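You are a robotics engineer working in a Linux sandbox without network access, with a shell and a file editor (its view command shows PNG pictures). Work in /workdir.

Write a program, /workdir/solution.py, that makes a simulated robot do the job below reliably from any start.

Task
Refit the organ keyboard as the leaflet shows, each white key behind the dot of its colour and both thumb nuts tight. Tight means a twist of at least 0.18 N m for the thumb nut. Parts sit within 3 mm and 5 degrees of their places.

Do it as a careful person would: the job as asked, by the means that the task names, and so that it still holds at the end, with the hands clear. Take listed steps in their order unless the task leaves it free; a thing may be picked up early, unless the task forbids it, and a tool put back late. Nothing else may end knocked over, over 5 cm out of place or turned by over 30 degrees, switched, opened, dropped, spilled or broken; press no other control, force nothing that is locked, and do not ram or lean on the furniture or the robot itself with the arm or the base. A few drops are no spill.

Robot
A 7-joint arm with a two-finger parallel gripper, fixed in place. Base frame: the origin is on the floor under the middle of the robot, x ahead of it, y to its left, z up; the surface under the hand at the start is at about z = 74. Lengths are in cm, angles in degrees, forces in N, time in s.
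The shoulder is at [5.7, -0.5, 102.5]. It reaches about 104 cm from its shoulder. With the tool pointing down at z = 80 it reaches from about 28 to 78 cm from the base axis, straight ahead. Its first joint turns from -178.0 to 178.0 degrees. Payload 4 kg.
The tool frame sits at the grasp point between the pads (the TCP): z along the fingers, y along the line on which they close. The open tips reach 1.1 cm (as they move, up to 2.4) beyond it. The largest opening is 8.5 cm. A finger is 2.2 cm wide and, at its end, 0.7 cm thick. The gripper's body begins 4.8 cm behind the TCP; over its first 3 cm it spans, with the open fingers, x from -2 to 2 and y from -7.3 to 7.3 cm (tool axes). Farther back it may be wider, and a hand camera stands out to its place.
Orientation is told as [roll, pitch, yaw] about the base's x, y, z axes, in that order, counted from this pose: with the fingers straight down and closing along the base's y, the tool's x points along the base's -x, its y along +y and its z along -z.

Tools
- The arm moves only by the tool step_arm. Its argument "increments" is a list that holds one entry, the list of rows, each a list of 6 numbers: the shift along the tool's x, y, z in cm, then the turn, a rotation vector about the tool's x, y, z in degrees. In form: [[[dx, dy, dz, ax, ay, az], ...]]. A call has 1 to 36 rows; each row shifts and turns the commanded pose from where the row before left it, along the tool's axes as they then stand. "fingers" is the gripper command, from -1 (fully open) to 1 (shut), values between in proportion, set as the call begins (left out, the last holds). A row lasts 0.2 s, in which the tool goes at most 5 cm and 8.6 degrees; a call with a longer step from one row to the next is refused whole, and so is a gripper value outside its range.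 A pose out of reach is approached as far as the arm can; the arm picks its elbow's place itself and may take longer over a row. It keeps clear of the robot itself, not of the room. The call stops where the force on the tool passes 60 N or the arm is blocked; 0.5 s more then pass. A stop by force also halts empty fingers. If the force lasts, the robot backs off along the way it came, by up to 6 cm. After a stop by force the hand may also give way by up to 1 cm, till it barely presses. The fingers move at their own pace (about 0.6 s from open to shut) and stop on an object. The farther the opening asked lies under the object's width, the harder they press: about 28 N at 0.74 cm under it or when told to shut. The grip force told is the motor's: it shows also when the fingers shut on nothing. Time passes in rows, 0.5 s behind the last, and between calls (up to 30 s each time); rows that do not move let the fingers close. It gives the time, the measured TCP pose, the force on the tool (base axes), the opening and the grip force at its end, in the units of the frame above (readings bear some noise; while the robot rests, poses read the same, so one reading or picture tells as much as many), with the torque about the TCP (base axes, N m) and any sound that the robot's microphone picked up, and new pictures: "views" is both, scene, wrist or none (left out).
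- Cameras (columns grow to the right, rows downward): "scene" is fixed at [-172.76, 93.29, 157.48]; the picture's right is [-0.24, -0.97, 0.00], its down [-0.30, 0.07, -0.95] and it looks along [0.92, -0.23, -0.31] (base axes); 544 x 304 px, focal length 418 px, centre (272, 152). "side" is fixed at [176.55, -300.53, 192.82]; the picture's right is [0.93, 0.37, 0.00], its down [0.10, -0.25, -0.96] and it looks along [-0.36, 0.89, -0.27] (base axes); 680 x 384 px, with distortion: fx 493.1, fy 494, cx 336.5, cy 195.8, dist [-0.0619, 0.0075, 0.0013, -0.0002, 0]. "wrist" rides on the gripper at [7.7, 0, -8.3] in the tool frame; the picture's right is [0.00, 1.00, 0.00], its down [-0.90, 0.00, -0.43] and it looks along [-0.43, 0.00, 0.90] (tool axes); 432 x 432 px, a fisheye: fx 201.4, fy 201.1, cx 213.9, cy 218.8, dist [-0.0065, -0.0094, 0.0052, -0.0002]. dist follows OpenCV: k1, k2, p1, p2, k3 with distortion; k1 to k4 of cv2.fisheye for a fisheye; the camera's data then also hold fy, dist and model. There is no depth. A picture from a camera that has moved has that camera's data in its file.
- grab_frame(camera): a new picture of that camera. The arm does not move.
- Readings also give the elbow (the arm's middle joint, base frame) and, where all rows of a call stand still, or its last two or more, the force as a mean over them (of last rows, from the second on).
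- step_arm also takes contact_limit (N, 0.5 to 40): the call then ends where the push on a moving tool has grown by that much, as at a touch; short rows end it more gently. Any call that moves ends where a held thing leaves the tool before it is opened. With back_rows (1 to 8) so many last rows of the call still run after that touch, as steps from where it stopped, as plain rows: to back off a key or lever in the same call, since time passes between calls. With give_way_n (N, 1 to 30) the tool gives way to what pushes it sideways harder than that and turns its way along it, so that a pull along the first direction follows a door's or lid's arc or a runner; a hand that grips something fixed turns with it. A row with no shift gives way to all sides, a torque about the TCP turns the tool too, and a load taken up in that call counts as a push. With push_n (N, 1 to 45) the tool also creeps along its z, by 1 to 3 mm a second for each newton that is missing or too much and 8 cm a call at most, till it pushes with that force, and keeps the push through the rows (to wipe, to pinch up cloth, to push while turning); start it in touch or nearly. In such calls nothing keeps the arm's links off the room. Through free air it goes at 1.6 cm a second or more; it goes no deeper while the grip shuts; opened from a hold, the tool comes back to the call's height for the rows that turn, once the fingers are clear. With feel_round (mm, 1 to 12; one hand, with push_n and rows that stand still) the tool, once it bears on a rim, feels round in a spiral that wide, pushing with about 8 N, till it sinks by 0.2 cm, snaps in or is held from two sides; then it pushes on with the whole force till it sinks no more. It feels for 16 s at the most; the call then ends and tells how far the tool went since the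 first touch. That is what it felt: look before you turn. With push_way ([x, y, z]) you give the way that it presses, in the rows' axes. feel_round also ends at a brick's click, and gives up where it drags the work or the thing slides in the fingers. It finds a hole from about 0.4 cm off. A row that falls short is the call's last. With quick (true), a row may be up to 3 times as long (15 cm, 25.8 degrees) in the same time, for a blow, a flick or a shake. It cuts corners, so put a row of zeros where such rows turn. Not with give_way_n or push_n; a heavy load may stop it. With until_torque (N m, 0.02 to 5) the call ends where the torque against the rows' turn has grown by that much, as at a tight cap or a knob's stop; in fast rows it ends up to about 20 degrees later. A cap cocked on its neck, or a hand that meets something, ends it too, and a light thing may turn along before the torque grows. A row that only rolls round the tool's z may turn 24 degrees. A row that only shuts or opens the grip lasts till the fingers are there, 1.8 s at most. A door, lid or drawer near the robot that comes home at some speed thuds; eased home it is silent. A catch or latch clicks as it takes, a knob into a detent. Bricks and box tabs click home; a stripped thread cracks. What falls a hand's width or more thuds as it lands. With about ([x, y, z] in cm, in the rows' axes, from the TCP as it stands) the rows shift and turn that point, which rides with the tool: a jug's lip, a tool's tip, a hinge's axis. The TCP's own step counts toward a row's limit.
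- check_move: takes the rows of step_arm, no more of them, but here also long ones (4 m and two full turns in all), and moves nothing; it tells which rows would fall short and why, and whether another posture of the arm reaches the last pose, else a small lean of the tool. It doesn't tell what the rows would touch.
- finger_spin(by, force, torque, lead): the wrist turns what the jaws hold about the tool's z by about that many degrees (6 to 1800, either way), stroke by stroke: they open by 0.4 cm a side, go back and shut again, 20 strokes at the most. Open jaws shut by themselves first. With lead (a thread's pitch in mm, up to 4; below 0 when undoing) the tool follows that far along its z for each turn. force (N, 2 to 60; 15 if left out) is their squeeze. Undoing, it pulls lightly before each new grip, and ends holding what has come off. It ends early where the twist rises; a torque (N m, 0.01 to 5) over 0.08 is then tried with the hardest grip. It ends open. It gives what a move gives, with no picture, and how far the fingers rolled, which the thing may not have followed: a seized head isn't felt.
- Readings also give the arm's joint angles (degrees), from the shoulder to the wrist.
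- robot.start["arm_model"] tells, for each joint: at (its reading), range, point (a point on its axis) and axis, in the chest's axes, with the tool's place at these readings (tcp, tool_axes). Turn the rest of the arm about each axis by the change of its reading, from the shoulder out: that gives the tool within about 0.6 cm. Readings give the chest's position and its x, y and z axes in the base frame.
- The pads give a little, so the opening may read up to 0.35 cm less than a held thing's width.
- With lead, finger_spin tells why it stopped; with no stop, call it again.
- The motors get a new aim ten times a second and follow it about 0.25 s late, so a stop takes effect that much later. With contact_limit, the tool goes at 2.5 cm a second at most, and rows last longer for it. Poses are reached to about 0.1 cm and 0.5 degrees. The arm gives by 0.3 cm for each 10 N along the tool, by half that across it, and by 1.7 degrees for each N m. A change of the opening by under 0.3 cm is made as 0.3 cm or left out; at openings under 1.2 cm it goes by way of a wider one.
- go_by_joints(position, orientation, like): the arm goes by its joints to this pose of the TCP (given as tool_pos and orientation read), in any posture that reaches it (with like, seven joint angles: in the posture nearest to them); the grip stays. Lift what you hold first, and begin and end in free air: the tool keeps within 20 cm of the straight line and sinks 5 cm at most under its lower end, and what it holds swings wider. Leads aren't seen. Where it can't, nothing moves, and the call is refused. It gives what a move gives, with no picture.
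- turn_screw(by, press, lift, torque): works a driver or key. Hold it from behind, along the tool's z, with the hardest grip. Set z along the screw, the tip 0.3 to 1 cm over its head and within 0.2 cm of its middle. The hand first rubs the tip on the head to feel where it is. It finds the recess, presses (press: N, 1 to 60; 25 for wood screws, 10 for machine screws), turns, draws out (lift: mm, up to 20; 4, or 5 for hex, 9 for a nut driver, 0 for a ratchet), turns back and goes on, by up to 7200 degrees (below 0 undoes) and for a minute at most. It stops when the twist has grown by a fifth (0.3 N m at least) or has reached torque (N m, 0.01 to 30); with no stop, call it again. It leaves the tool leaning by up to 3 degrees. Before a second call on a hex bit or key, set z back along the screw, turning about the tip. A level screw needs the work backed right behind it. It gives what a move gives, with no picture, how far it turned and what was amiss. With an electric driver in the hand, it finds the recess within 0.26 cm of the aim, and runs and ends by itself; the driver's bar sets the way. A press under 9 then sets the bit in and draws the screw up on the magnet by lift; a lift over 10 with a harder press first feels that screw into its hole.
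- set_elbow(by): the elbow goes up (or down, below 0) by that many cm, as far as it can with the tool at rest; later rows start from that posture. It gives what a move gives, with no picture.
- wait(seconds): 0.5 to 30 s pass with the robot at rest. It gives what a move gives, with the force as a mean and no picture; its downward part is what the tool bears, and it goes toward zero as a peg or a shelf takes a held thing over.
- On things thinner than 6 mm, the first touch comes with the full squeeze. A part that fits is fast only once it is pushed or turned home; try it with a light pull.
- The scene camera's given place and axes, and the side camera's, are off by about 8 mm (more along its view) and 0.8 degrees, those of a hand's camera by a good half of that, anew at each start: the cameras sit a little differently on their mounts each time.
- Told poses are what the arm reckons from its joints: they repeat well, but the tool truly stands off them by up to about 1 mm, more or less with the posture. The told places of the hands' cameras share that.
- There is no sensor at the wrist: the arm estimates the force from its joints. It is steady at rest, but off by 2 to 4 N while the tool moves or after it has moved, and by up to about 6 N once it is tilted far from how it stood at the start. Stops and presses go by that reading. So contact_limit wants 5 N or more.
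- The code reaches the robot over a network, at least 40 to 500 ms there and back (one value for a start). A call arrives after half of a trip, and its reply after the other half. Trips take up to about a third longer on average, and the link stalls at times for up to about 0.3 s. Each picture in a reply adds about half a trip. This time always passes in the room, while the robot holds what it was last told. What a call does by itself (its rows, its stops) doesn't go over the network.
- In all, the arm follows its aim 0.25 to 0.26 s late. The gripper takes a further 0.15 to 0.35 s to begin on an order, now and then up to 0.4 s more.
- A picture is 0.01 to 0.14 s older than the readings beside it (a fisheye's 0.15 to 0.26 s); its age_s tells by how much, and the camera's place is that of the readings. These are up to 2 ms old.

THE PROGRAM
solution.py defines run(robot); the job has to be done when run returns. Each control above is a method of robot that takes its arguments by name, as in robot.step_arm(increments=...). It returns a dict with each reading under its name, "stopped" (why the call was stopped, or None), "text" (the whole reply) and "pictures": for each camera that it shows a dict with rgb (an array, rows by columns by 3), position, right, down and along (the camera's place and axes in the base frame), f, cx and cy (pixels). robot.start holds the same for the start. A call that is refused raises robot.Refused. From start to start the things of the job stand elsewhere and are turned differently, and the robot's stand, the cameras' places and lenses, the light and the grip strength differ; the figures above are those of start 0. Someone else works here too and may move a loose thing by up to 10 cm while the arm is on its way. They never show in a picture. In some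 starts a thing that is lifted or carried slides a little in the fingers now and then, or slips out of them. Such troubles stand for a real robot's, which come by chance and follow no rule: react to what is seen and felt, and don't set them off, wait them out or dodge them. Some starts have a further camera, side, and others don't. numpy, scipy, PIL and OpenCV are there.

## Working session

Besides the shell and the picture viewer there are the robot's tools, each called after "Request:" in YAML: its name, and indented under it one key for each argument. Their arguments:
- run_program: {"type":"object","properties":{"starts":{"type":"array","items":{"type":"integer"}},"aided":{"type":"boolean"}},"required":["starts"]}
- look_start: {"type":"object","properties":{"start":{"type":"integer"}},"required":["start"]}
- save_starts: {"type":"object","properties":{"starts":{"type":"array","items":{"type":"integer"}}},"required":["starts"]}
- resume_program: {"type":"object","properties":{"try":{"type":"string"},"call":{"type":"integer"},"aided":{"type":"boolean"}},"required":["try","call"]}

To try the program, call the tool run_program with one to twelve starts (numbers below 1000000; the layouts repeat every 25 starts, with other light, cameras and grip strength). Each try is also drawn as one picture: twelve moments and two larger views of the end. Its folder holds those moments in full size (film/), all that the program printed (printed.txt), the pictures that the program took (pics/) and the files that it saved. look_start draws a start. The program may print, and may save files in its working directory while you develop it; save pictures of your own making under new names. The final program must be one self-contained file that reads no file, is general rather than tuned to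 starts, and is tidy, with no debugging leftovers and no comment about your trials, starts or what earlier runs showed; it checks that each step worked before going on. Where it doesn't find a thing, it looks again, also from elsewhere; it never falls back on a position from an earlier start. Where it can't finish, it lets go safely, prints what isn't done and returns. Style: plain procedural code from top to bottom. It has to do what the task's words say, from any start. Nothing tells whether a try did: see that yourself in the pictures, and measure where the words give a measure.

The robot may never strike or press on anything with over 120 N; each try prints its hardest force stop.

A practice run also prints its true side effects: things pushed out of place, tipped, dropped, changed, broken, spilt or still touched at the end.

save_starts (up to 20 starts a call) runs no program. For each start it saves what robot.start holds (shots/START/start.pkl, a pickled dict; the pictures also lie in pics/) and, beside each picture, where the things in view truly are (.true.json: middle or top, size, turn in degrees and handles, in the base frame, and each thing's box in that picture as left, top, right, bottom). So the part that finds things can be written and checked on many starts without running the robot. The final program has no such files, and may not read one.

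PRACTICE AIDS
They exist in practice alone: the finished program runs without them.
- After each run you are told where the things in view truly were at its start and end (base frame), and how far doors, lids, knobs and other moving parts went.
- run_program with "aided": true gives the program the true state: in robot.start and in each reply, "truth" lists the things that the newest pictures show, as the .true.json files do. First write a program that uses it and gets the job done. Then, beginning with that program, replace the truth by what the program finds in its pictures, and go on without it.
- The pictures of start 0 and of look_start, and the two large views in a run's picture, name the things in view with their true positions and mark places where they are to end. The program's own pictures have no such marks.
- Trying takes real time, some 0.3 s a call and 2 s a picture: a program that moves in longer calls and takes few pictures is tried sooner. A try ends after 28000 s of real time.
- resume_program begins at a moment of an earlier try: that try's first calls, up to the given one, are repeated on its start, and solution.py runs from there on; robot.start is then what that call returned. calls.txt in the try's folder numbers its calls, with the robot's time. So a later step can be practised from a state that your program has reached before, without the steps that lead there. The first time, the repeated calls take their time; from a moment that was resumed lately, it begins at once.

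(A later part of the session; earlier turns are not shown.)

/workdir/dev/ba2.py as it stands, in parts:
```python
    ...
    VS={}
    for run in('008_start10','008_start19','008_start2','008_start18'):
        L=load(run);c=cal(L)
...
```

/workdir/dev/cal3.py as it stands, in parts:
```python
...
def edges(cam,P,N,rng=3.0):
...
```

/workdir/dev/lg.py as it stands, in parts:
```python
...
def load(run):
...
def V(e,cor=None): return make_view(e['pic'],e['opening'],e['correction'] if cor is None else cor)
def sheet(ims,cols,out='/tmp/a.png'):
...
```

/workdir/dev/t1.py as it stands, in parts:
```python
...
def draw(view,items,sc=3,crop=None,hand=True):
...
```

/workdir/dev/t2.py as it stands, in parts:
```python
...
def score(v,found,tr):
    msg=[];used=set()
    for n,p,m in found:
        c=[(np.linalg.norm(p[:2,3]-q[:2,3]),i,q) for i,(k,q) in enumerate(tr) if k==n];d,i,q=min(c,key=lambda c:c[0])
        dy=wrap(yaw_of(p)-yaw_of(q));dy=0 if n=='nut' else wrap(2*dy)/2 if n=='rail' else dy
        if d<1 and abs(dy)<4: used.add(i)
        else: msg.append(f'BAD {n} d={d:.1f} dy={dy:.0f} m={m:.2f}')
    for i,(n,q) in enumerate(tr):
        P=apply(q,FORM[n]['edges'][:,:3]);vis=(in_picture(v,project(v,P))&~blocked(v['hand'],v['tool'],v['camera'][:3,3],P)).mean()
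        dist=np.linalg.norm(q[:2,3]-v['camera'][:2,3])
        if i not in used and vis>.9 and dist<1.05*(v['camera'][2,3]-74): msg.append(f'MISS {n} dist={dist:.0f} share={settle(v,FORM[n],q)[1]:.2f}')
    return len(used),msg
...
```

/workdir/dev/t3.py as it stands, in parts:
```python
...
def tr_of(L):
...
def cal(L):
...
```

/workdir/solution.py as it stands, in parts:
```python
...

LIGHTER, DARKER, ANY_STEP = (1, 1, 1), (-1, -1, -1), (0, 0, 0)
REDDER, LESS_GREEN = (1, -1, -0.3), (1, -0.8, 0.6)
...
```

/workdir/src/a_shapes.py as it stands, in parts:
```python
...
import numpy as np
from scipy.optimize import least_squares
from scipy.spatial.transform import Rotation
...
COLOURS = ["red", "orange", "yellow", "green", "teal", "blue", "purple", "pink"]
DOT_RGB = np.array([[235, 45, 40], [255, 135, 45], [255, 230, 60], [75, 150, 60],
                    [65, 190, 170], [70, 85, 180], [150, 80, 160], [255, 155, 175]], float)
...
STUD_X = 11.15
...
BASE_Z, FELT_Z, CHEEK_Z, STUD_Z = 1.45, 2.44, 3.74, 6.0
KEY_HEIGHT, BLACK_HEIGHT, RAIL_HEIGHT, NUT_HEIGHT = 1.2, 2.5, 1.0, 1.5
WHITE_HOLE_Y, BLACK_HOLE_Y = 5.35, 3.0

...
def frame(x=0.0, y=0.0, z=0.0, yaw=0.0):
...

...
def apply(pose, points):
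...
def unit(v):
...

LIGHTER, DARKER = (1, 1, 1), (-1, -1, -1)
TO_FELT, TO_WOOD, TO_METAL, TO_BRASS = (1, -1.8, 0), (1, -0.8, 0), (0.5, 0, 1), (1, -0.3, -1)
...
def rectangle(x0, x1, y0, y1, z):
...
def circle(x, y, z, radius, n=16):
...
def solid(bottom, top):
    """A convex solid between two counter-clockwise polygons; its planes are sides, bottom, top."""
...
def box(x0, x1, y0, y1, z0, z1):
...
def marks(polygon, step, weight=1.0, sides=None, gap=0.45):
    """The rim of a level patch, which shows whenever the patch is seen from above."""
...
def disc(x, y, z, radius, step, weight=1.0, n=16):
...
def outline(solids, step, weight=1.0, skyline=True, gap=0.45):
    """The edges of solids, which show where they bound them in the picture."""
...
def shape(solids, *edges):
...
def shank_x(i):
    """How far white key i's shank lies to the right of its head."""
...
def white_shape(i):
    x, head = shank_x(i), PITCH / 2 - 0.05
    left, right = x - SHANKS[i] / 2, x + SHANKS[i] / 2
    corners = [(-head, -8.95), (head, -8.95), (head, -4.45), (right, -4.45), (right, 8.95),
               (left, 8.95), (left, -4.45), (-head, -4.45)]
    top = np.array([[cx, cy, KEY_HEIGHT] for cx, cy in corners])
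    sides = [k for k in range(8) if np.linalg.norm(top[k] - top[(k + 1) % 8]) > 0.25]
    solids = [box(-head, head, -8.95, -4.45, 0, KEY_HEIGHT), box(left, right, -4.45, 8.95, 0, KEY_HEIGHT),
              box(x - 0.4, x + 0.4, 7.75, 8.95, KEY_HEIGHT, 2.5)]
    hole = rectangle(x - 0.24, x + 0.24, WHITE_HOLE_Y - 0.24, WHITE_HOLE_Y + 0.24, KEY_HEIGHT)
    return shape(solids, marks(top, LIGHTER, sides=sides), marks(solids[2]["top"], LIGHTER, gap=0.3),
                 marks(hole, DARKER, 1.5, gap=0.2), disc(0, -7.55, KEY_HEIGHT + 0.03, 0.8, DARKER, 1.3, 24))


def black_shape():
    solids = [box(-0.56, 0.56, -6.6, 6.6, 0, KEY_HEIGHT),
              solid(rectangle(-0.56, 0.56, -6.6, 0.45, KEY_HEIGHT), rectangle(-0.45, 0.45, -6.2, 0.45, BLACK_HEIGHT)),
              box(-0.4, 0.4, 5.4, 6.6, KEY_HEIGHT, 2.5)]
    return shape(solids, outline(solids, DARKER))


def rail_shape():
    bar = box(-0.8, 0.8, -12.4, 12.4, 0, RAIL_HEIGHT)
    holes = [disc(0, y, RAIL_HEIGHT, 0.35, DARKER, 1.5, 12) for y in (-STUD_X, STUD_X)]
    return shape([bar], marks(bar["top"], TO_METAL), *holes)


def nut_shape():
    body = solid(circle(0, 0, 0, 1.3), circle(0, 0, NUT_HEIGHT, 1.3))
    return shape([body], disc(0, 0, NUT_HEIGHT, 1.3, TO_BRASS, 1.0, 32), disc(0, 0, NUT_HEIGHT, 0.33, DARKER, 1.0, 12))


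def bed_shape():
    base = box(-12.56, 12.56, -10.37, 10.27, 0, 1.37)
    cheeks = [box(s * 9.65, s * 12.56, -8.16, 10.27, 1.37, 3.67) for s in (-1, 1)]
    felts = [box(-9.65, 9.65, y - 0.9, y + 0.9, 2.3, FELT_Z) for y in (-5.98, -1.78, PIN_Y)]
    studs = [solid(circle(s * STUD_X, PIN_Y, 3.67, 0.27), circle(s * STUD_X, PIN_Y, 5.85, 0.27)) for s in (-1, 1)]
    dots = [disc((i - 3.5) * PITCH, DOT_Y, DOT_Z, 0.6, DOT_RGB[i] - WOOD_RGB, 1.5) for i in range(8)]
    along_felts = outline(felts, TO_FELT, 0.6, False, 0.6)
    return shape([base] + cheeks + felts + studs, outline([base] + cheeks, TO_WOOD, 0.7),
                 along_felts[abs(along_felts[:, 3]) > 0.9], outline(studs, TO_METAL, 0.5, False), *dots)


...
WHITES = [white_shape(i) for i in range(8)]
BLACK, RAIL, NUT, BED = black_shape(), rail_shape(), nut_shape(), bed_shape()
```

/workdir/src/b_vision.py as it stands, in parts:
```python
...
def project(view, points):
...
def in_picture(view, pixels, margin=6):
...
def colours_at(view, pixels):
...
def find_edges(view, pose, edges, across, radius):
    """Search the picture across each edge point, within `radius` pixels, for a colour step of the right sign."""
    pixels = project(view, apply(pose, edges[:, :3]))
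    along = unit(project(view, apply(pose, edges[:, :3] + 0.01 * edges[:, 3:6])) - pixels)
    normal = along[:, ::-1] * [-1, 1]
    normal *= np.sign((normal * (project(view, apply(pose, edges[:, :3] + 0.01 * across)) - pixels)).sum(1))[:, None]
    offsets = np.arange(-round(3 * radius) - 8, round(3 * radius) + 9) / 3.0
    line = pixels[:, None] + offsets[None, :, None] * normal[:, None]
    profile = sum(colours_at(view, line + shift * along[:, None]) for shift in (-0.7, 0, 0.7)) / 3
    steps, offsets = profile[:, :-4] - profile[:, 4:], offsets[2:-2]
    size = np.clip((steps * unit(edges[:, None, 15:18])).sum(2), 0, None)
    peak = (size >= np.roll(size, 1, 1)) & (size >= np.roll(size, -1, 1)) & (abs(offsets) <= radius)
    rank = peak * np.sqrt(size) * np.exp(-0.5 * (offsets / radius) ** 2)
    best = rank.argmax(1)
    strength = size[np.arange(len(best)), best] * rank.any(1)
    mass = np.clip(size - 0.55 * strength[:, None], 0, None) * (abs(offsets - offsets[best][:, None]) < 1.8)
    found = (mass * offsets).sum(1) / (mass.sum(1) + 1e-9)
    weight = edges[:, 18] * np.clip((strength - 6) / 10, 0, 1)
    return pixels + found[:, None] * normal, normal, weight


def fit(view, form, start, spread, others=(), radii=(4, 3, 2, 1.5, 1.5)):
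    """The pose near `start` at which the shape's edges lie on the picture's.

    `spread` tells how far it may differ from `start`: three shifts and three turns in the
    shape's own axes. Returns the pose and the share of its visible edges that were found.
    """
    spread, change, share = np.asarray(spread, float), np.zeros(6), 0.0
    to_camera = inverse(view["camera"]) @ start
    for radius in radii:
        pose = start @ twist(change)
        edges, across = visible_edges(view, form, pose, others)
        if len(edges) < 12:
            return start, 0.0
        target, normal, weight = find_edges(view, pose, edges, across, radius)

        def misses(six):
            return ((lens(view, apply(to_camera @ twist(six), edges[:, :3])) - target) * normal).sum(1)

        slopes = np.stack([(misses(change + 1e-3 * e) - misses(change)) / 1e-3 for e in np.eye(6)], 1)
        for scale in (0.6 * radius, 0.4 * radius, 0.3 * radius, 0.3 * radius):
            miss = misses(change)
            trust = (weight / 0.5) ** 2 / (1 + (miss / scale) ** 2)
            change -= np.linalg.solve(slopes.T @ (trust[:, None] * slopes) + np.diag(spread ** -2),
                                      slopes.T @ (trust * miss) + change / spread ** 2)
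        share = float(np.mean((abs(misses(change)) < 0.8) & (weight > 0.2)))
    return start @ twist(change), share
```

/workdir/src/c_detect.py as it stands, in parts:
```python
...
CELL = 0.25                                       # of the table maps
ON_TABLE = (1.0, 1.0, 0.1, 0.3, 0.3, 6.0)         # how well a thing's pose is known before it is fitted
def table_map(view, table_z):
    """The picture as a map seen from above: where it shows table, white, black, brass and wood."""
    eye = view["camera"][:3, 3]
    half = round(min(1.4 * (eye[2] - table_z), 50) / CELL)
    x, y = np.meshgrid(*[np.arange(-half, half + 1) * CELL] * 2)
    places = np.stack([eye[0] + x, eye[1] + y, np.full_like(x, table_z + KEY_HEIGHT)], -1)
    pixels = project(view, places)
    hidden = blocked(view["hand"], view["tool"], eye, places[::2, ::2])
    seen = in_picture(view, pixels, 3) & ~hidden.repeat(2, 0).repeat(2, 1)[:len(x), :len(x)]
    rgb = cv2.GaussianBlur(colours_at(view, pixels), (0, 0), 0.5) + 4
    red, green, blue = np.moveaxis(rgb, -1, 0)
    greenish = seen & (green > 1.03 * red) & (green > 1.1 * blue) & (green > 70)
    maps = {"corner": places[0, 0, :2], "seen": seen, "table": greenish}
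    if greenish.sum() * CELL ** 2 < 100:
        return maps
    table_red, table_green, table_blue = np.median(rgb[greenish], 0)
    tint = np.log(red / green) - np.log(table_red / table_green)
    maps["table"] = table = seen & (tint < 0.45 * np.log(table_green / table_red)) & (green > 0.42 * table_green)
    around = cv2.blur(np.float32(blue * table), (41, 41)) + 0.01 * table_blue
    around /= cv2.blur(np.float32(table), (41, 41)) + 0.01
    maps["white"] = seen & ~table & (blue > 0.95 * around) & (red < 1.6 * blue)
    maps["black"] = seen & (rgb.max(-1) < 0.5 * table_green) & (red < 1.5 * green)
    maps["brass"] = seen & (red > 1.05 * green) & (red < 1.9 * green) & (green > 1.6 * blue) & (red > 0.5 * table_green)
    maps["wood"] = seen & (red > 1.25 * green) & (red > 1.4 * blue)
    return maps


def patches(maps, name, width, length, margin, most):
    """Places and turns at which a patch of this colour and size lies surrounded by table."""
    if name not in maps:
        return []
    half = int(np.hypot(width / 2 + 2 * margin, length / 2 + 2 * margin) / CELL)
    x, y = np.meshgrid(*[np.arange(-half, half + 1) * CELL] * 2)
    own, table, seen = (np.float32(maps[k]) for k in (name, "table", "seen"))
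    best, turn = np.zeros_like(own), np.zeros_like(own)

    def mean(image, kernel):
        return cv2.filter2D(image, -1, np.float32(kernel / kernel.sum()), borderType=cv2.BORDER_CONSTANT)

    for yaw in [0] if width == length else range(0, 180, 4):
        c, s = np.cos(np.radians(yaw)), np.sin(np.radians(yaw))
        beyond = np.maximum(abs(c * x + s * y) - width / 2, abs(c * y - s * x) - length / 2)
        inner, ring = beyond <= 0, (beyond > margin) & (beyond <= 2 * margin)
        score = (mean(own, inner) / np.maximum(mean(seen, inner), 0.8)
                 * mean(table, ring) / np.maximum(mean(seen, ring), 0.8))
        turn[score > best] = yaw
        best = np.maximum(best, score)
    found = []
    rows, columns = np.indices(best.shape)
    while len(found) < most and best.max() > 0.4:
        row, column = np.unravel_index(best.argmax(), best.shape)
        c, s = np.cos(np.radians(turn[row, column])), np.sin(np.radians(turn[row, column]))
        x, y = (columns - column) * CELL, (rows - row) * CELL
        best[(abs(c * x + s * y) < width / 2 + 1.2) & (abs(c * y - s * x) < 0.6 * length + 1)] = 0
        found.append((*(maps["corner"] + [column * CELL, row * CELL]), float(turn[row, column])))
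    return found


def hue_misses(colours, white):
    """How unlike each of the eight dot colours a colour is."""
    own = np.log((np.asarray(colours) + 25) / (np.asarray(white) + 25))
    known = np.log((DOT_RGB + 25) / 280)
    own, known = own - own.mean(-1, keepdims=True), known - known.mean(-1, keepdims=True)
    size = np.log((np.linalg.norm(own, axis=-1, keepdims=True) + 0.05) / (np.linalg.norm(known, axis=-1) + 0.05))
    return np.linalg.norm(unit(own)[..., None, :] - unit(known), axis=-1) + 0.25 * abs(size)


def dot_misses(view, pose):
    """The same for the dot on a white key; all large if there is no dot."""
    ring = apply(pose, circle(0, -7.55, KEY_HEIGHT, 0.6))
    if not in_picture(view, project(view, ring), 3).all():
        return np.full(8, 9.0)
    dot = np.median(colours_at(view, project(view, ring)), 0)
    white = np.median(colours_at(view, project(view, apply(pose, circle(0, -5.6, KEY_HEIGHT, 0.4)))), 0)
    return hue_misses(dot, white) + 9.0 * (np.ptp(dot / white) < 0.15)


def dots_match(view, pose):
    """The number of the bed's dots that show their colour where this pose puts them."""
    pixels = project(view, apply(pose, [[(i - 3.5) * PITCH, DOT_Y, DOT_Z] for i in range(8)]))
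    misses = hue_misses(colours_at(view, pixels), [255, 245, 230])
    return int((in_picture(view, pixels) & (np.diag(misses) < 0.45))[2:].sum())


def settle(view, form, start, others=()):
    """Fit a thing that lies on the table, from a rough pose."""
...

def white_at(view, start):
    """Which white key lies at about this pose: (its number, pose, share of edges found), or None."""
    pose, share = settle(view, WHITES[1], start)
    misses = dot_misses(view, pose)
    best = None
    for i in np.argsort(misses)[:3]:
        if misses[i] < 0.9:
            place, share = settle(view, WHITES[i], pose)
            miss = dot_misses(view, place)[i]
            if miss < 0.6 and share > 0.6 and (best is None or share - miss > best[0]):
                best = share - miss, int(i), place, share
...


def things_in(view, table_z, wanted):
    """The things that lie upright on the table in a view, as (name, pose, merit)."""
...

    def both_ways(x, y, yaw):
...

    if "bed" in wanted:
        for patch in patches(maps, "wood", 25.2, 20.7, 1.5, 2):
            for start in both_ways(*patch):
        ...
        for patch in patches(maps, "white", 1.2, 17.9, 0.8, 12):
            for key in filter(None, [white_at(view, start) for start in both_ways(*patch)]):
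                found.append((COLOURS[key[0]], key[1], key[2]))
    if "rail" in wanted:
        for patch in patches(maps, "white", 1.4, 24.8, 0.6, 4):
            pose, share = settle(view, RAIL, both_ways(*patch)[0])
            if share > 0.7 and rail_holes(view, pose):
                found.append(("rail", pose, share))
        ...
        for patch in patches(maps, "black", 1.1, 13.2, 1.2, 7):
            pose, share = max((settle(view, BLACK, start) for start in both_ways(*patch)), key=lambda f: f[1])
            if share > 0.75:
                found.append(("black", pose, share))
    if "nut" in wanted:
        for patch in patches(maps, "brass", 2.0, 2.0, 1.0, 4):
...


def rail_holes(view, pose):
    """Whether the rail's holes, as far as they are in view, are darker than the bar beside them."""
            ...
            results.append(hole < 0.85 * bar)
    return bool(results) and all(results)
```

View /tmp/a.png

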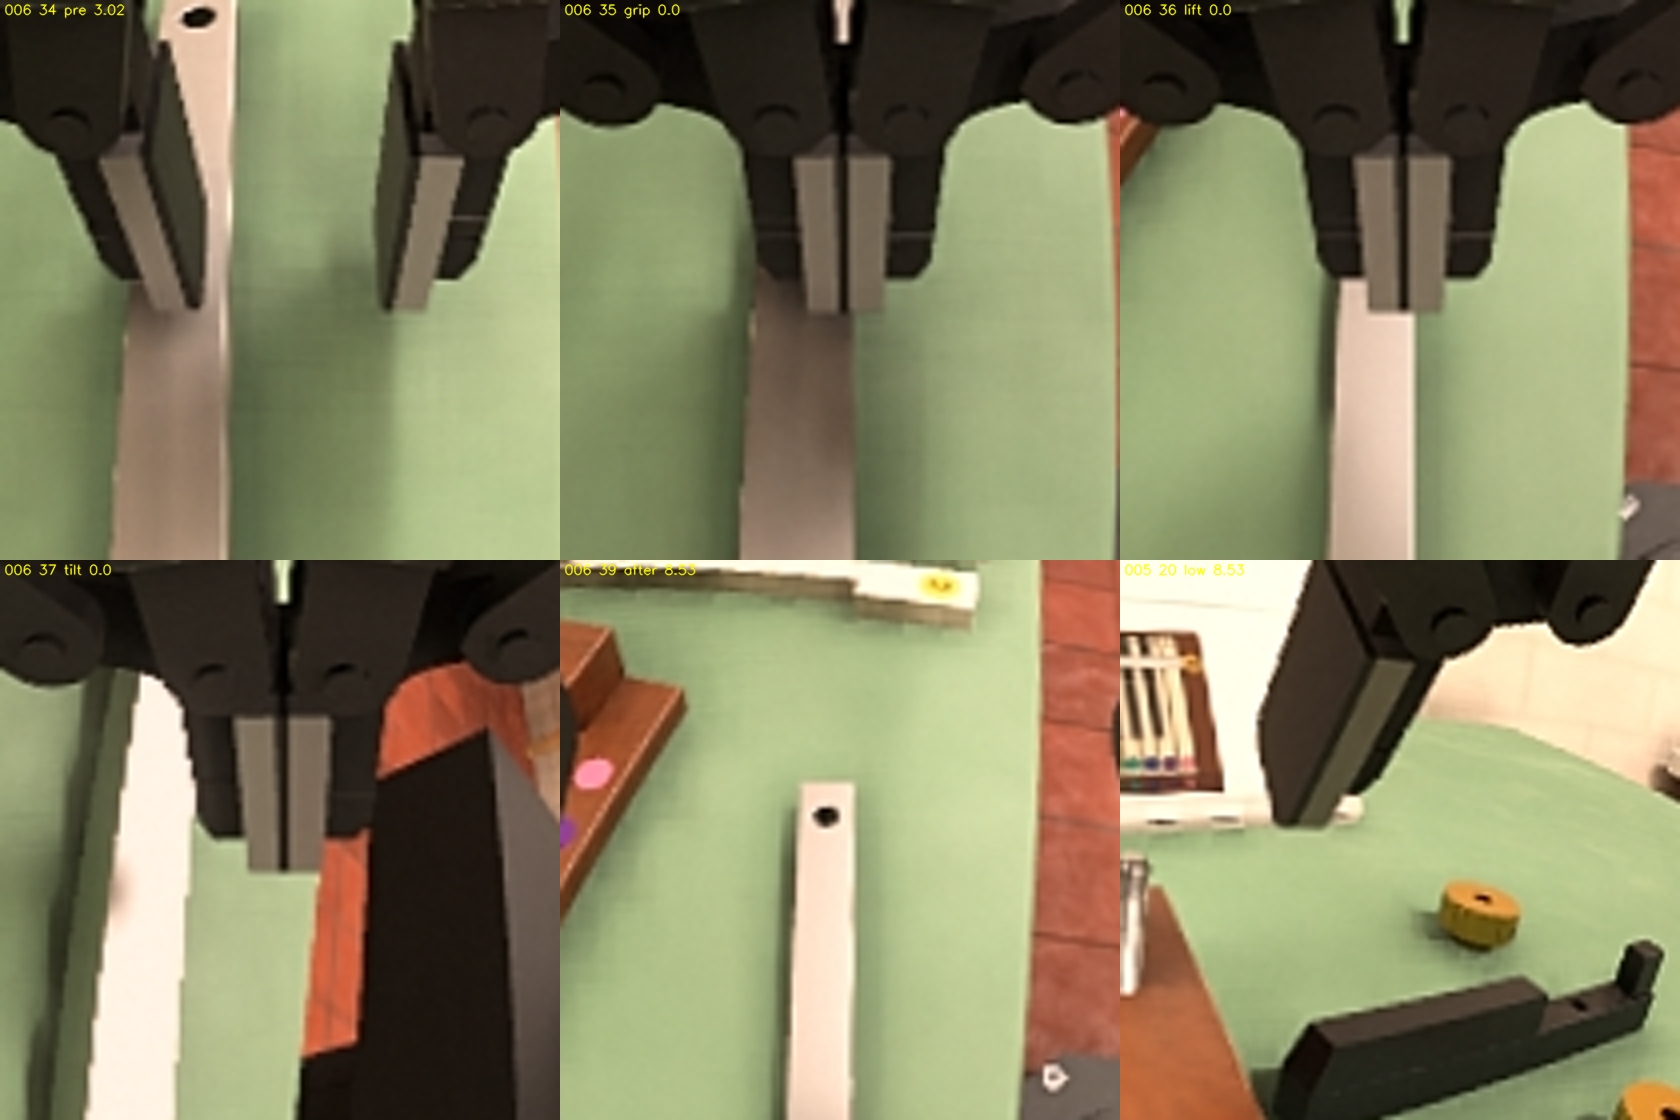

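```bash
cd /workdir && python3 - <<'E'
s=open('src/a_shapes.py').read()
s=s.replace("1.2, 2.5, 1.0, 1.5\n","1.2, 2.2, 1.0, 1.5\n")
s=s.replace("LIGHTER, DARKER = (1, 1, 1), (-1, -1, -1)","LIGHTER, DARKER, ANY_STEP = (1, 1, 1), (-1, -1, -1), (0, 0, 0)")
s=s.replace("box(x - 0.4, x + 0.4, 7.75, 8.95, KEY_HEIGHT, 2.5)","box(x - 0.4, x + 0.4, 7.65, 8.95, KEY_HEIGHT, 2.5)")
s=s.replace("x - 0.24, x + 0.24, WHITE_HOLE_Y - 0.24, WHITE_HOLE_Y + 0.24","x - 0.23, x + 0.23, WHITE_HOLE_Y - 0.23, WHITE_HOLE_Y + 0.23")
s=s.replace("disc(0, -7.55, KEY_HEIGHT + 0.03, 0.8, DARKER, 1.3, 24)","disc(0, -7.54, KEY_HEIGHT + 0.03, 0.79, DOT_RGB[i] - 255, 1.3, 24)")
a=s.index("def black_shape");b=s.index("def bed_shape")
s=s[:a]+'''def black_shape():
    solids = [box(-0.55, 0.55, -6.58, 6.58, 0, KEY_HEIGHT),
              solid(rectangle(-0.55, 0.55, -6.58, 0.55, KEY_HEIGHT), rectangle(-0.47, 0.47, -6.1, 0.55, 2.15)),
              box(-0.38, 0.38, 5.35, 6.58, KEY_HEIGHT, 2.46)]
    return shape(solids, outline(solids, DARKER, gap=0.3))


def rail_shape():
    bar = box(-0.8, 0.8, -12.4, 12.4, 0, RAIL_HEIGHT)
    holes = [disc(0, y, RAIL_HEIGHT, 0.355, DARKER, 1.5, 12) for y in (-STUD_X, STUD_X)]
    return shape([bar], marks(bar["top"], ANY_STEP), *holes)


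def nut_shape():
    head = solid(circle(0, 0, 0.5, 1.3), circle(0, 0, NUT_HEIGHT, 1.3))
    collar = solid(circle(0, 0, 0, 0.8), circle(0, 0, 0.5, 0.8))
    return shape([head, collar], disc(0, 0, NUT_HEIGHT, 1.28, TO_BRASS, 1.0, 32), disc(0, 0, NUT_HEIGHT, 0.3, DARKER, 1.0, 12))


'''+s[b:]
s=s.replace("""BLACK, RAIL, NUT, BED = black_shape(), rail_shape(), nut_shape(), bed_shape()""","""BLACK, RAIL, NUT, BED = black_shape(), rail_shape(), nut_shape(), bed_shape()
FORMS = dict(zip(COLOURS, WHITES), black=BLACK, rail=RAIL, nut=NUT, bed=BED)
HALF_SIZES = dict(dict.fromkeys(COLOURS, (1.1, 8.95)), black=(0.55, 6.6), rail=(0.8, 12.4), nut=(1.3, 1.3), bed=(12.6, 10.35))""")
open('src/a_shapes.py','w').write(s)
s=open('src/b_vision.py').read()
s=s.replace("""    size = np.clip((steps * unit(edges[:, None, 15:18])).sum(2), 0, None)
""","""    size = np.clip((steps * unit(edges[:, None, 15:18])).sum(2), 0, None)
    size = np.where(edges[:, 15:18].any(1)[:, None], size, np.linalg.norm(steps, axis=2))
""")
s=s.replace("share = float(np.mean((abs(misses(change)) < 0.8) & (weight > 0.2)))","share = float(np.mean((weight > 0.2) / (1 + (misses(change) / 0.8) ** 4)))")
open('src/b_vision.py','w').write(s)

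s=open('src/c_detect.py').read()
s=s.replace('''    maps["wood"] = seen & (red > 1.25 * green) & (red > 1.4 * blue)
''','''    maps["other"] = seen & ~table
''').replace('patches(maps, "wood", 25.2, 20.7, 1.5, 2)','patches(maps, "other", 25.2, 20.7, 1.5, 2)').replace("white, black, brass and wood","white, black, brass and other things")
s=s.replace('maps = {"corner": places[0, 0, :2], "seen": seen, "table": greenish}','maps = {"places": places[..., :2], "seen": seen, "table": greenish}')
s=s.replace("half = round(min(1.4 * (eye[2] - table_z), 50) / CELL)","half = round(min(1.3 * (eye[2] - table_z), 42) / CELL)")
a=s.index("def patches");b=s.index("def hue_misses")
s=s[:a]+'''def patches(maps, name, width, length, margin, most):
    """Places and turns at which a patch of this colour and size lies surrounded by table."""
    if name not in maps or not maps[name].any():
        return []
    n = len(maps[name])
    size = cv2.getOptimalDFTSize(n + int((length / 2 + 2 * margin) / CELL))
    x, y = np.meshgrid(*[np.float32(np.fft.fftfreq(size) * size * CELL)] * 2)
    own, table, seen = (fft.rfft2(np.float32(maps[k]), (size, size)) for k in (name, "table", "seen"))
    best, turn = np.zeros((n, n)), np.zeros((n, n))

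    def part_of(spectrum, region):
        kernel = fft.rfft2(np.float32(region / region.sum()))
        part, whole = (fft.irfft2(s * kernel, (size, size))[:n, :n] for s in (spectrum, seen))
        return part / np.maximum(whole, 0.8)

    for yaw in [0] if width == length else range(0, 180, 4):
        c, s = np.float32([np.cos(np.radians(yaw)), np.sin(np.radians(yaw))])
        beyond = np.maximum(abs(c * x + s * y) - width / 2, abs(c * y - s * x) - length / 2)
        score = part_of(own, beyond <= 0) * part_of(table, (beyond > margin) & (beyond <= 2 * margin))
        turn[score > best] = yaw
        best = np.maximum(best, score)
    found = []
    while len(found) < most and best.max() > 0.4:
        peak = np.unravel_index(best.argmax(), best.shape)
        c, s = np.cos(np.radians(turn[peak])), np.sin(np.radians(turn[peak]))
        x, y = np.moveaxis(maps["places"] - maps["places"][peak], -1, 0)
        best[(abs(c * x + s * y) < width / 2 + 1.2) & (abs(c * y - s * x) < 0.6 * length + 1)] = 0
        found.append((*maps["places"][peak], turn[peak]))
    return found


'''+s[b:]
a=s.index("def dot_misses");b=s.index("def dots_match")
s=s[:a]+'''def dot_misses(view, pose):
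    """The same for the dot on a white key; a dot that glare has bleached can only be the pink one."""
    ring = project(view, apply(pose, circle(0, -7.55, KEY_HEIGHT, 0.6)))
    if not in_picture(view, ring, 3).all():
        return np.full(8, 9.0)
    dot = np.median(colours_at(view, ring), 0)
    white = np.median(colours_at(view, project(view, apply(pose, circle(0, -5.6, KEY_HEIGHT, 0.4)))), 0)
    if np.ptp(dot / white) < 0.12:
        return np.r_[np.full(7, 9.0), 0.5]
    return hue_misses(dot, white)


'''+s[b:]
a=s.index("def white_at");b=s.index("def things_in")
s=s[:a]+'''def white_at(view, starts):
    """Which white key lies at about one of these poses: its name, its pose and a merit."""
    best = (None, None, -9.0)
    for start in starts:
        pose, _ = fit(view, WHITES[1], start, ON_TABLE, (), (7, 5, 3))
        misses = np.min([dot_misses(view, pose @ frame(x)) for x in (-0.45, 0, 0.45)], 0)
        for i in np.argsort(misses)[:4]:
            if misses[i] < 1.0:
                place, share = settle(view, WHITES[i], start @ frame(-shank_x(i)))
                miss = dot_misses(view, place)[i]
                if miss < 0.8 and share > 0.65 and share - 0.3 * miss > best[2]:
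                    best = COLOURS[i], place, share - 0.3 * miss
    return best


def black_at(view, starts):
    """The black key at about one of these poses; its merit tells how sure its direction is."""
    fits = [max((settle(view, BLACK, start @ frame(x)) for x in (-0.3, 0.3)), key=lambda f: f[1]) for start in starts]
    (_, lesser), (pose, share) = sorted(fits, key=lambda f: f[1])
    return "black" if share > 0.75 else None, pose, share + 3 * min(share - lesser, 0.15) - 0.45


'''+s[b:]
s=s.replace('''            for key in filter(None, [white_at(view, start) for start in both_ways(*patch)]):
                found.append((COLOURS[key[0]], key[1], key[2]))
''','''            found.append(white_at(view, both_ways(*patch)))
''')
s=s.replace('''            pose, share = max((settle(view, BLACK, start) for start in both_ways(*patch)), key=lambda f: f[1])
            if share > 0.75:
                found.append(("black", pose, share))
''','''            found.append(black_at(view, both_ways(*patch)))
''')
s=s.replace('patches(maps, "white", 1.4, 24.8, 0.6, 4)','patches(maps, "other", 1.4, 24.8, 0.7, 6)')
s=s.replace("if share > 0.7 and rail_holes(view, pose):","if share > 0.75 and rail_holes(view, pose):")
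s=s.replace("    return bool(results) and all(results)","    return len(results) == 2 and all(results)")
open('src/c_detect.py','w').write(s)
s=open('src/a_shapes.py').read()
s=s.replace("from scipy.optimize","from scipy import fft\nfrom scipy.optimize")
open('src/a_shapes.py','w').write(s)
E
sed -i "s/if d<1 and abs(dy)<4: used.add(i)/if d<1 and abs(dy)<4: used.add(i)\n        elif n=='nut' and d>4 and m>.4: pass/" dev/t2.py
(python3 dev/t3.py 008_start10 008_start19 > /tmp/o1 &  python3 dev/t3.py 008_start2 008_start18 > /tmp/o2; wait); cat /tmp/o1 /tmp/o2 | sed 's/008_start//; s/dist=//g; s/share=//g' | cut -c1-250 | paste -sd'|' | sed 's/ \[\]//g'
```

```text
[ -0.395   0.404   0.095  -0.306  -0.29    0.13   44.008  42.973 -40.408] 0.8211681443018595|10 1 0.0s 0|10 2 0.8s 0|10 3 1.2s 3|10 4 1.7s 7|10 5 1.9s 10|10 6 2.2s 13|10 7 2.3s 9|10 8 1.4s 4|[-0.344  0.461  0.583 -0.297 -0.033  0.042 43.524 46.747 52.107] 1.4402169363891115|19 1 0.0s 0|19 2 0.9s 0|19 3 1.1s 3|19 4 1.4s 6|19 5 1.9s 9|19 6 2.1s 9|19 7 2.0s 9 ['BAD pink d=1.0 dy=180 m=0.25']|19 8 1.6s 3 ['MISS green 22 0.91']|[  0.186   0.485  -0.105  -0.342   0.151  -0.186  53.673  10.75  -99.162] 1.2954811027352489|2 1 1.5s 4 ['BAD black d=0.2 dy=180 m=0.40', 'MISS black 0 0.90']|2 2 1.9s 6 ['MISS black 16 0.78']|2 3 2.0s 7 ['BAD black d=0.1 dy=179 m=0.25', 'MISS black 15 0.86']|2 4 2.5s 11|2 5 2.2s 8 ['BAD nut d=1.2 dy=0 m=0.29']|2 6 1.5s 4 ['MISS teal 17 0.86']|2 7 1.3s 3 ['MISS green 33 0.98', 'MISS teal 33 0.88']|2 8 0.9s 1|[  0.281   0.001   0.839  -0.097   0.411   0.337  47.436  38.9   -42.48 ] 2.121762585051119|18 1 0.0s 0|18 2 0.8s 0|18 3 1.3s 5|18 4 1.5s 6|18 5 1.8s 9|18 6 2.0s 10 ['BAD pink d=13.7 dy=-4 m=0.20']|18 7 1.9s 6|18 8 1.2s 4
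```

```bash
cd /workdir && cat > dev/t4.py <<'E'
from t3 import *
L=load('008_start2');c=cal(L);tr=tr_of(L);ims=[]
def around(v,q,sc=5,h=60):
    x,y=431-project(v,q[:3,3]).astype(int);return (max(x-h,0),max(y-h,0),x+h,y+h)
q=[p for n,p in tr if n=='black' and abs(p[0,3]-40.4)<.1][0]
for i in (1,2,3):
    v=V(L[i],c);p,sh=settle(v,BLACK,q);print(sh,settle(v,BLACK,q@frame(yaw=180))[1])
    ims.append(draw(v,[(BLACK,p,())],4,around(v,p),False))
q=[p for n,p in tr if n=='teal'][0];v=V(L[6],c);p,sh=settle(v,WHITES[4],q);print(dot_misses(v,p));ims.append(draw(v,[(WHITES[4],p,())],4,around(v,p),False))
sheet(ims,4)
E
python3 dev/t4.py
```

```text
[  0.186   0.485  -0.105  -0.342   0.151  -0.186  53.673  10.75  -99.162] 1.2954811027352489
0.9021108691544082 0.9185453417425605
0.7789997193857803 0.597663343738233
0.9726770583767506 0.7013279255372046
[2.235 2.084 1.925 1.18  0.14  1.005 1.757 2.035]
```

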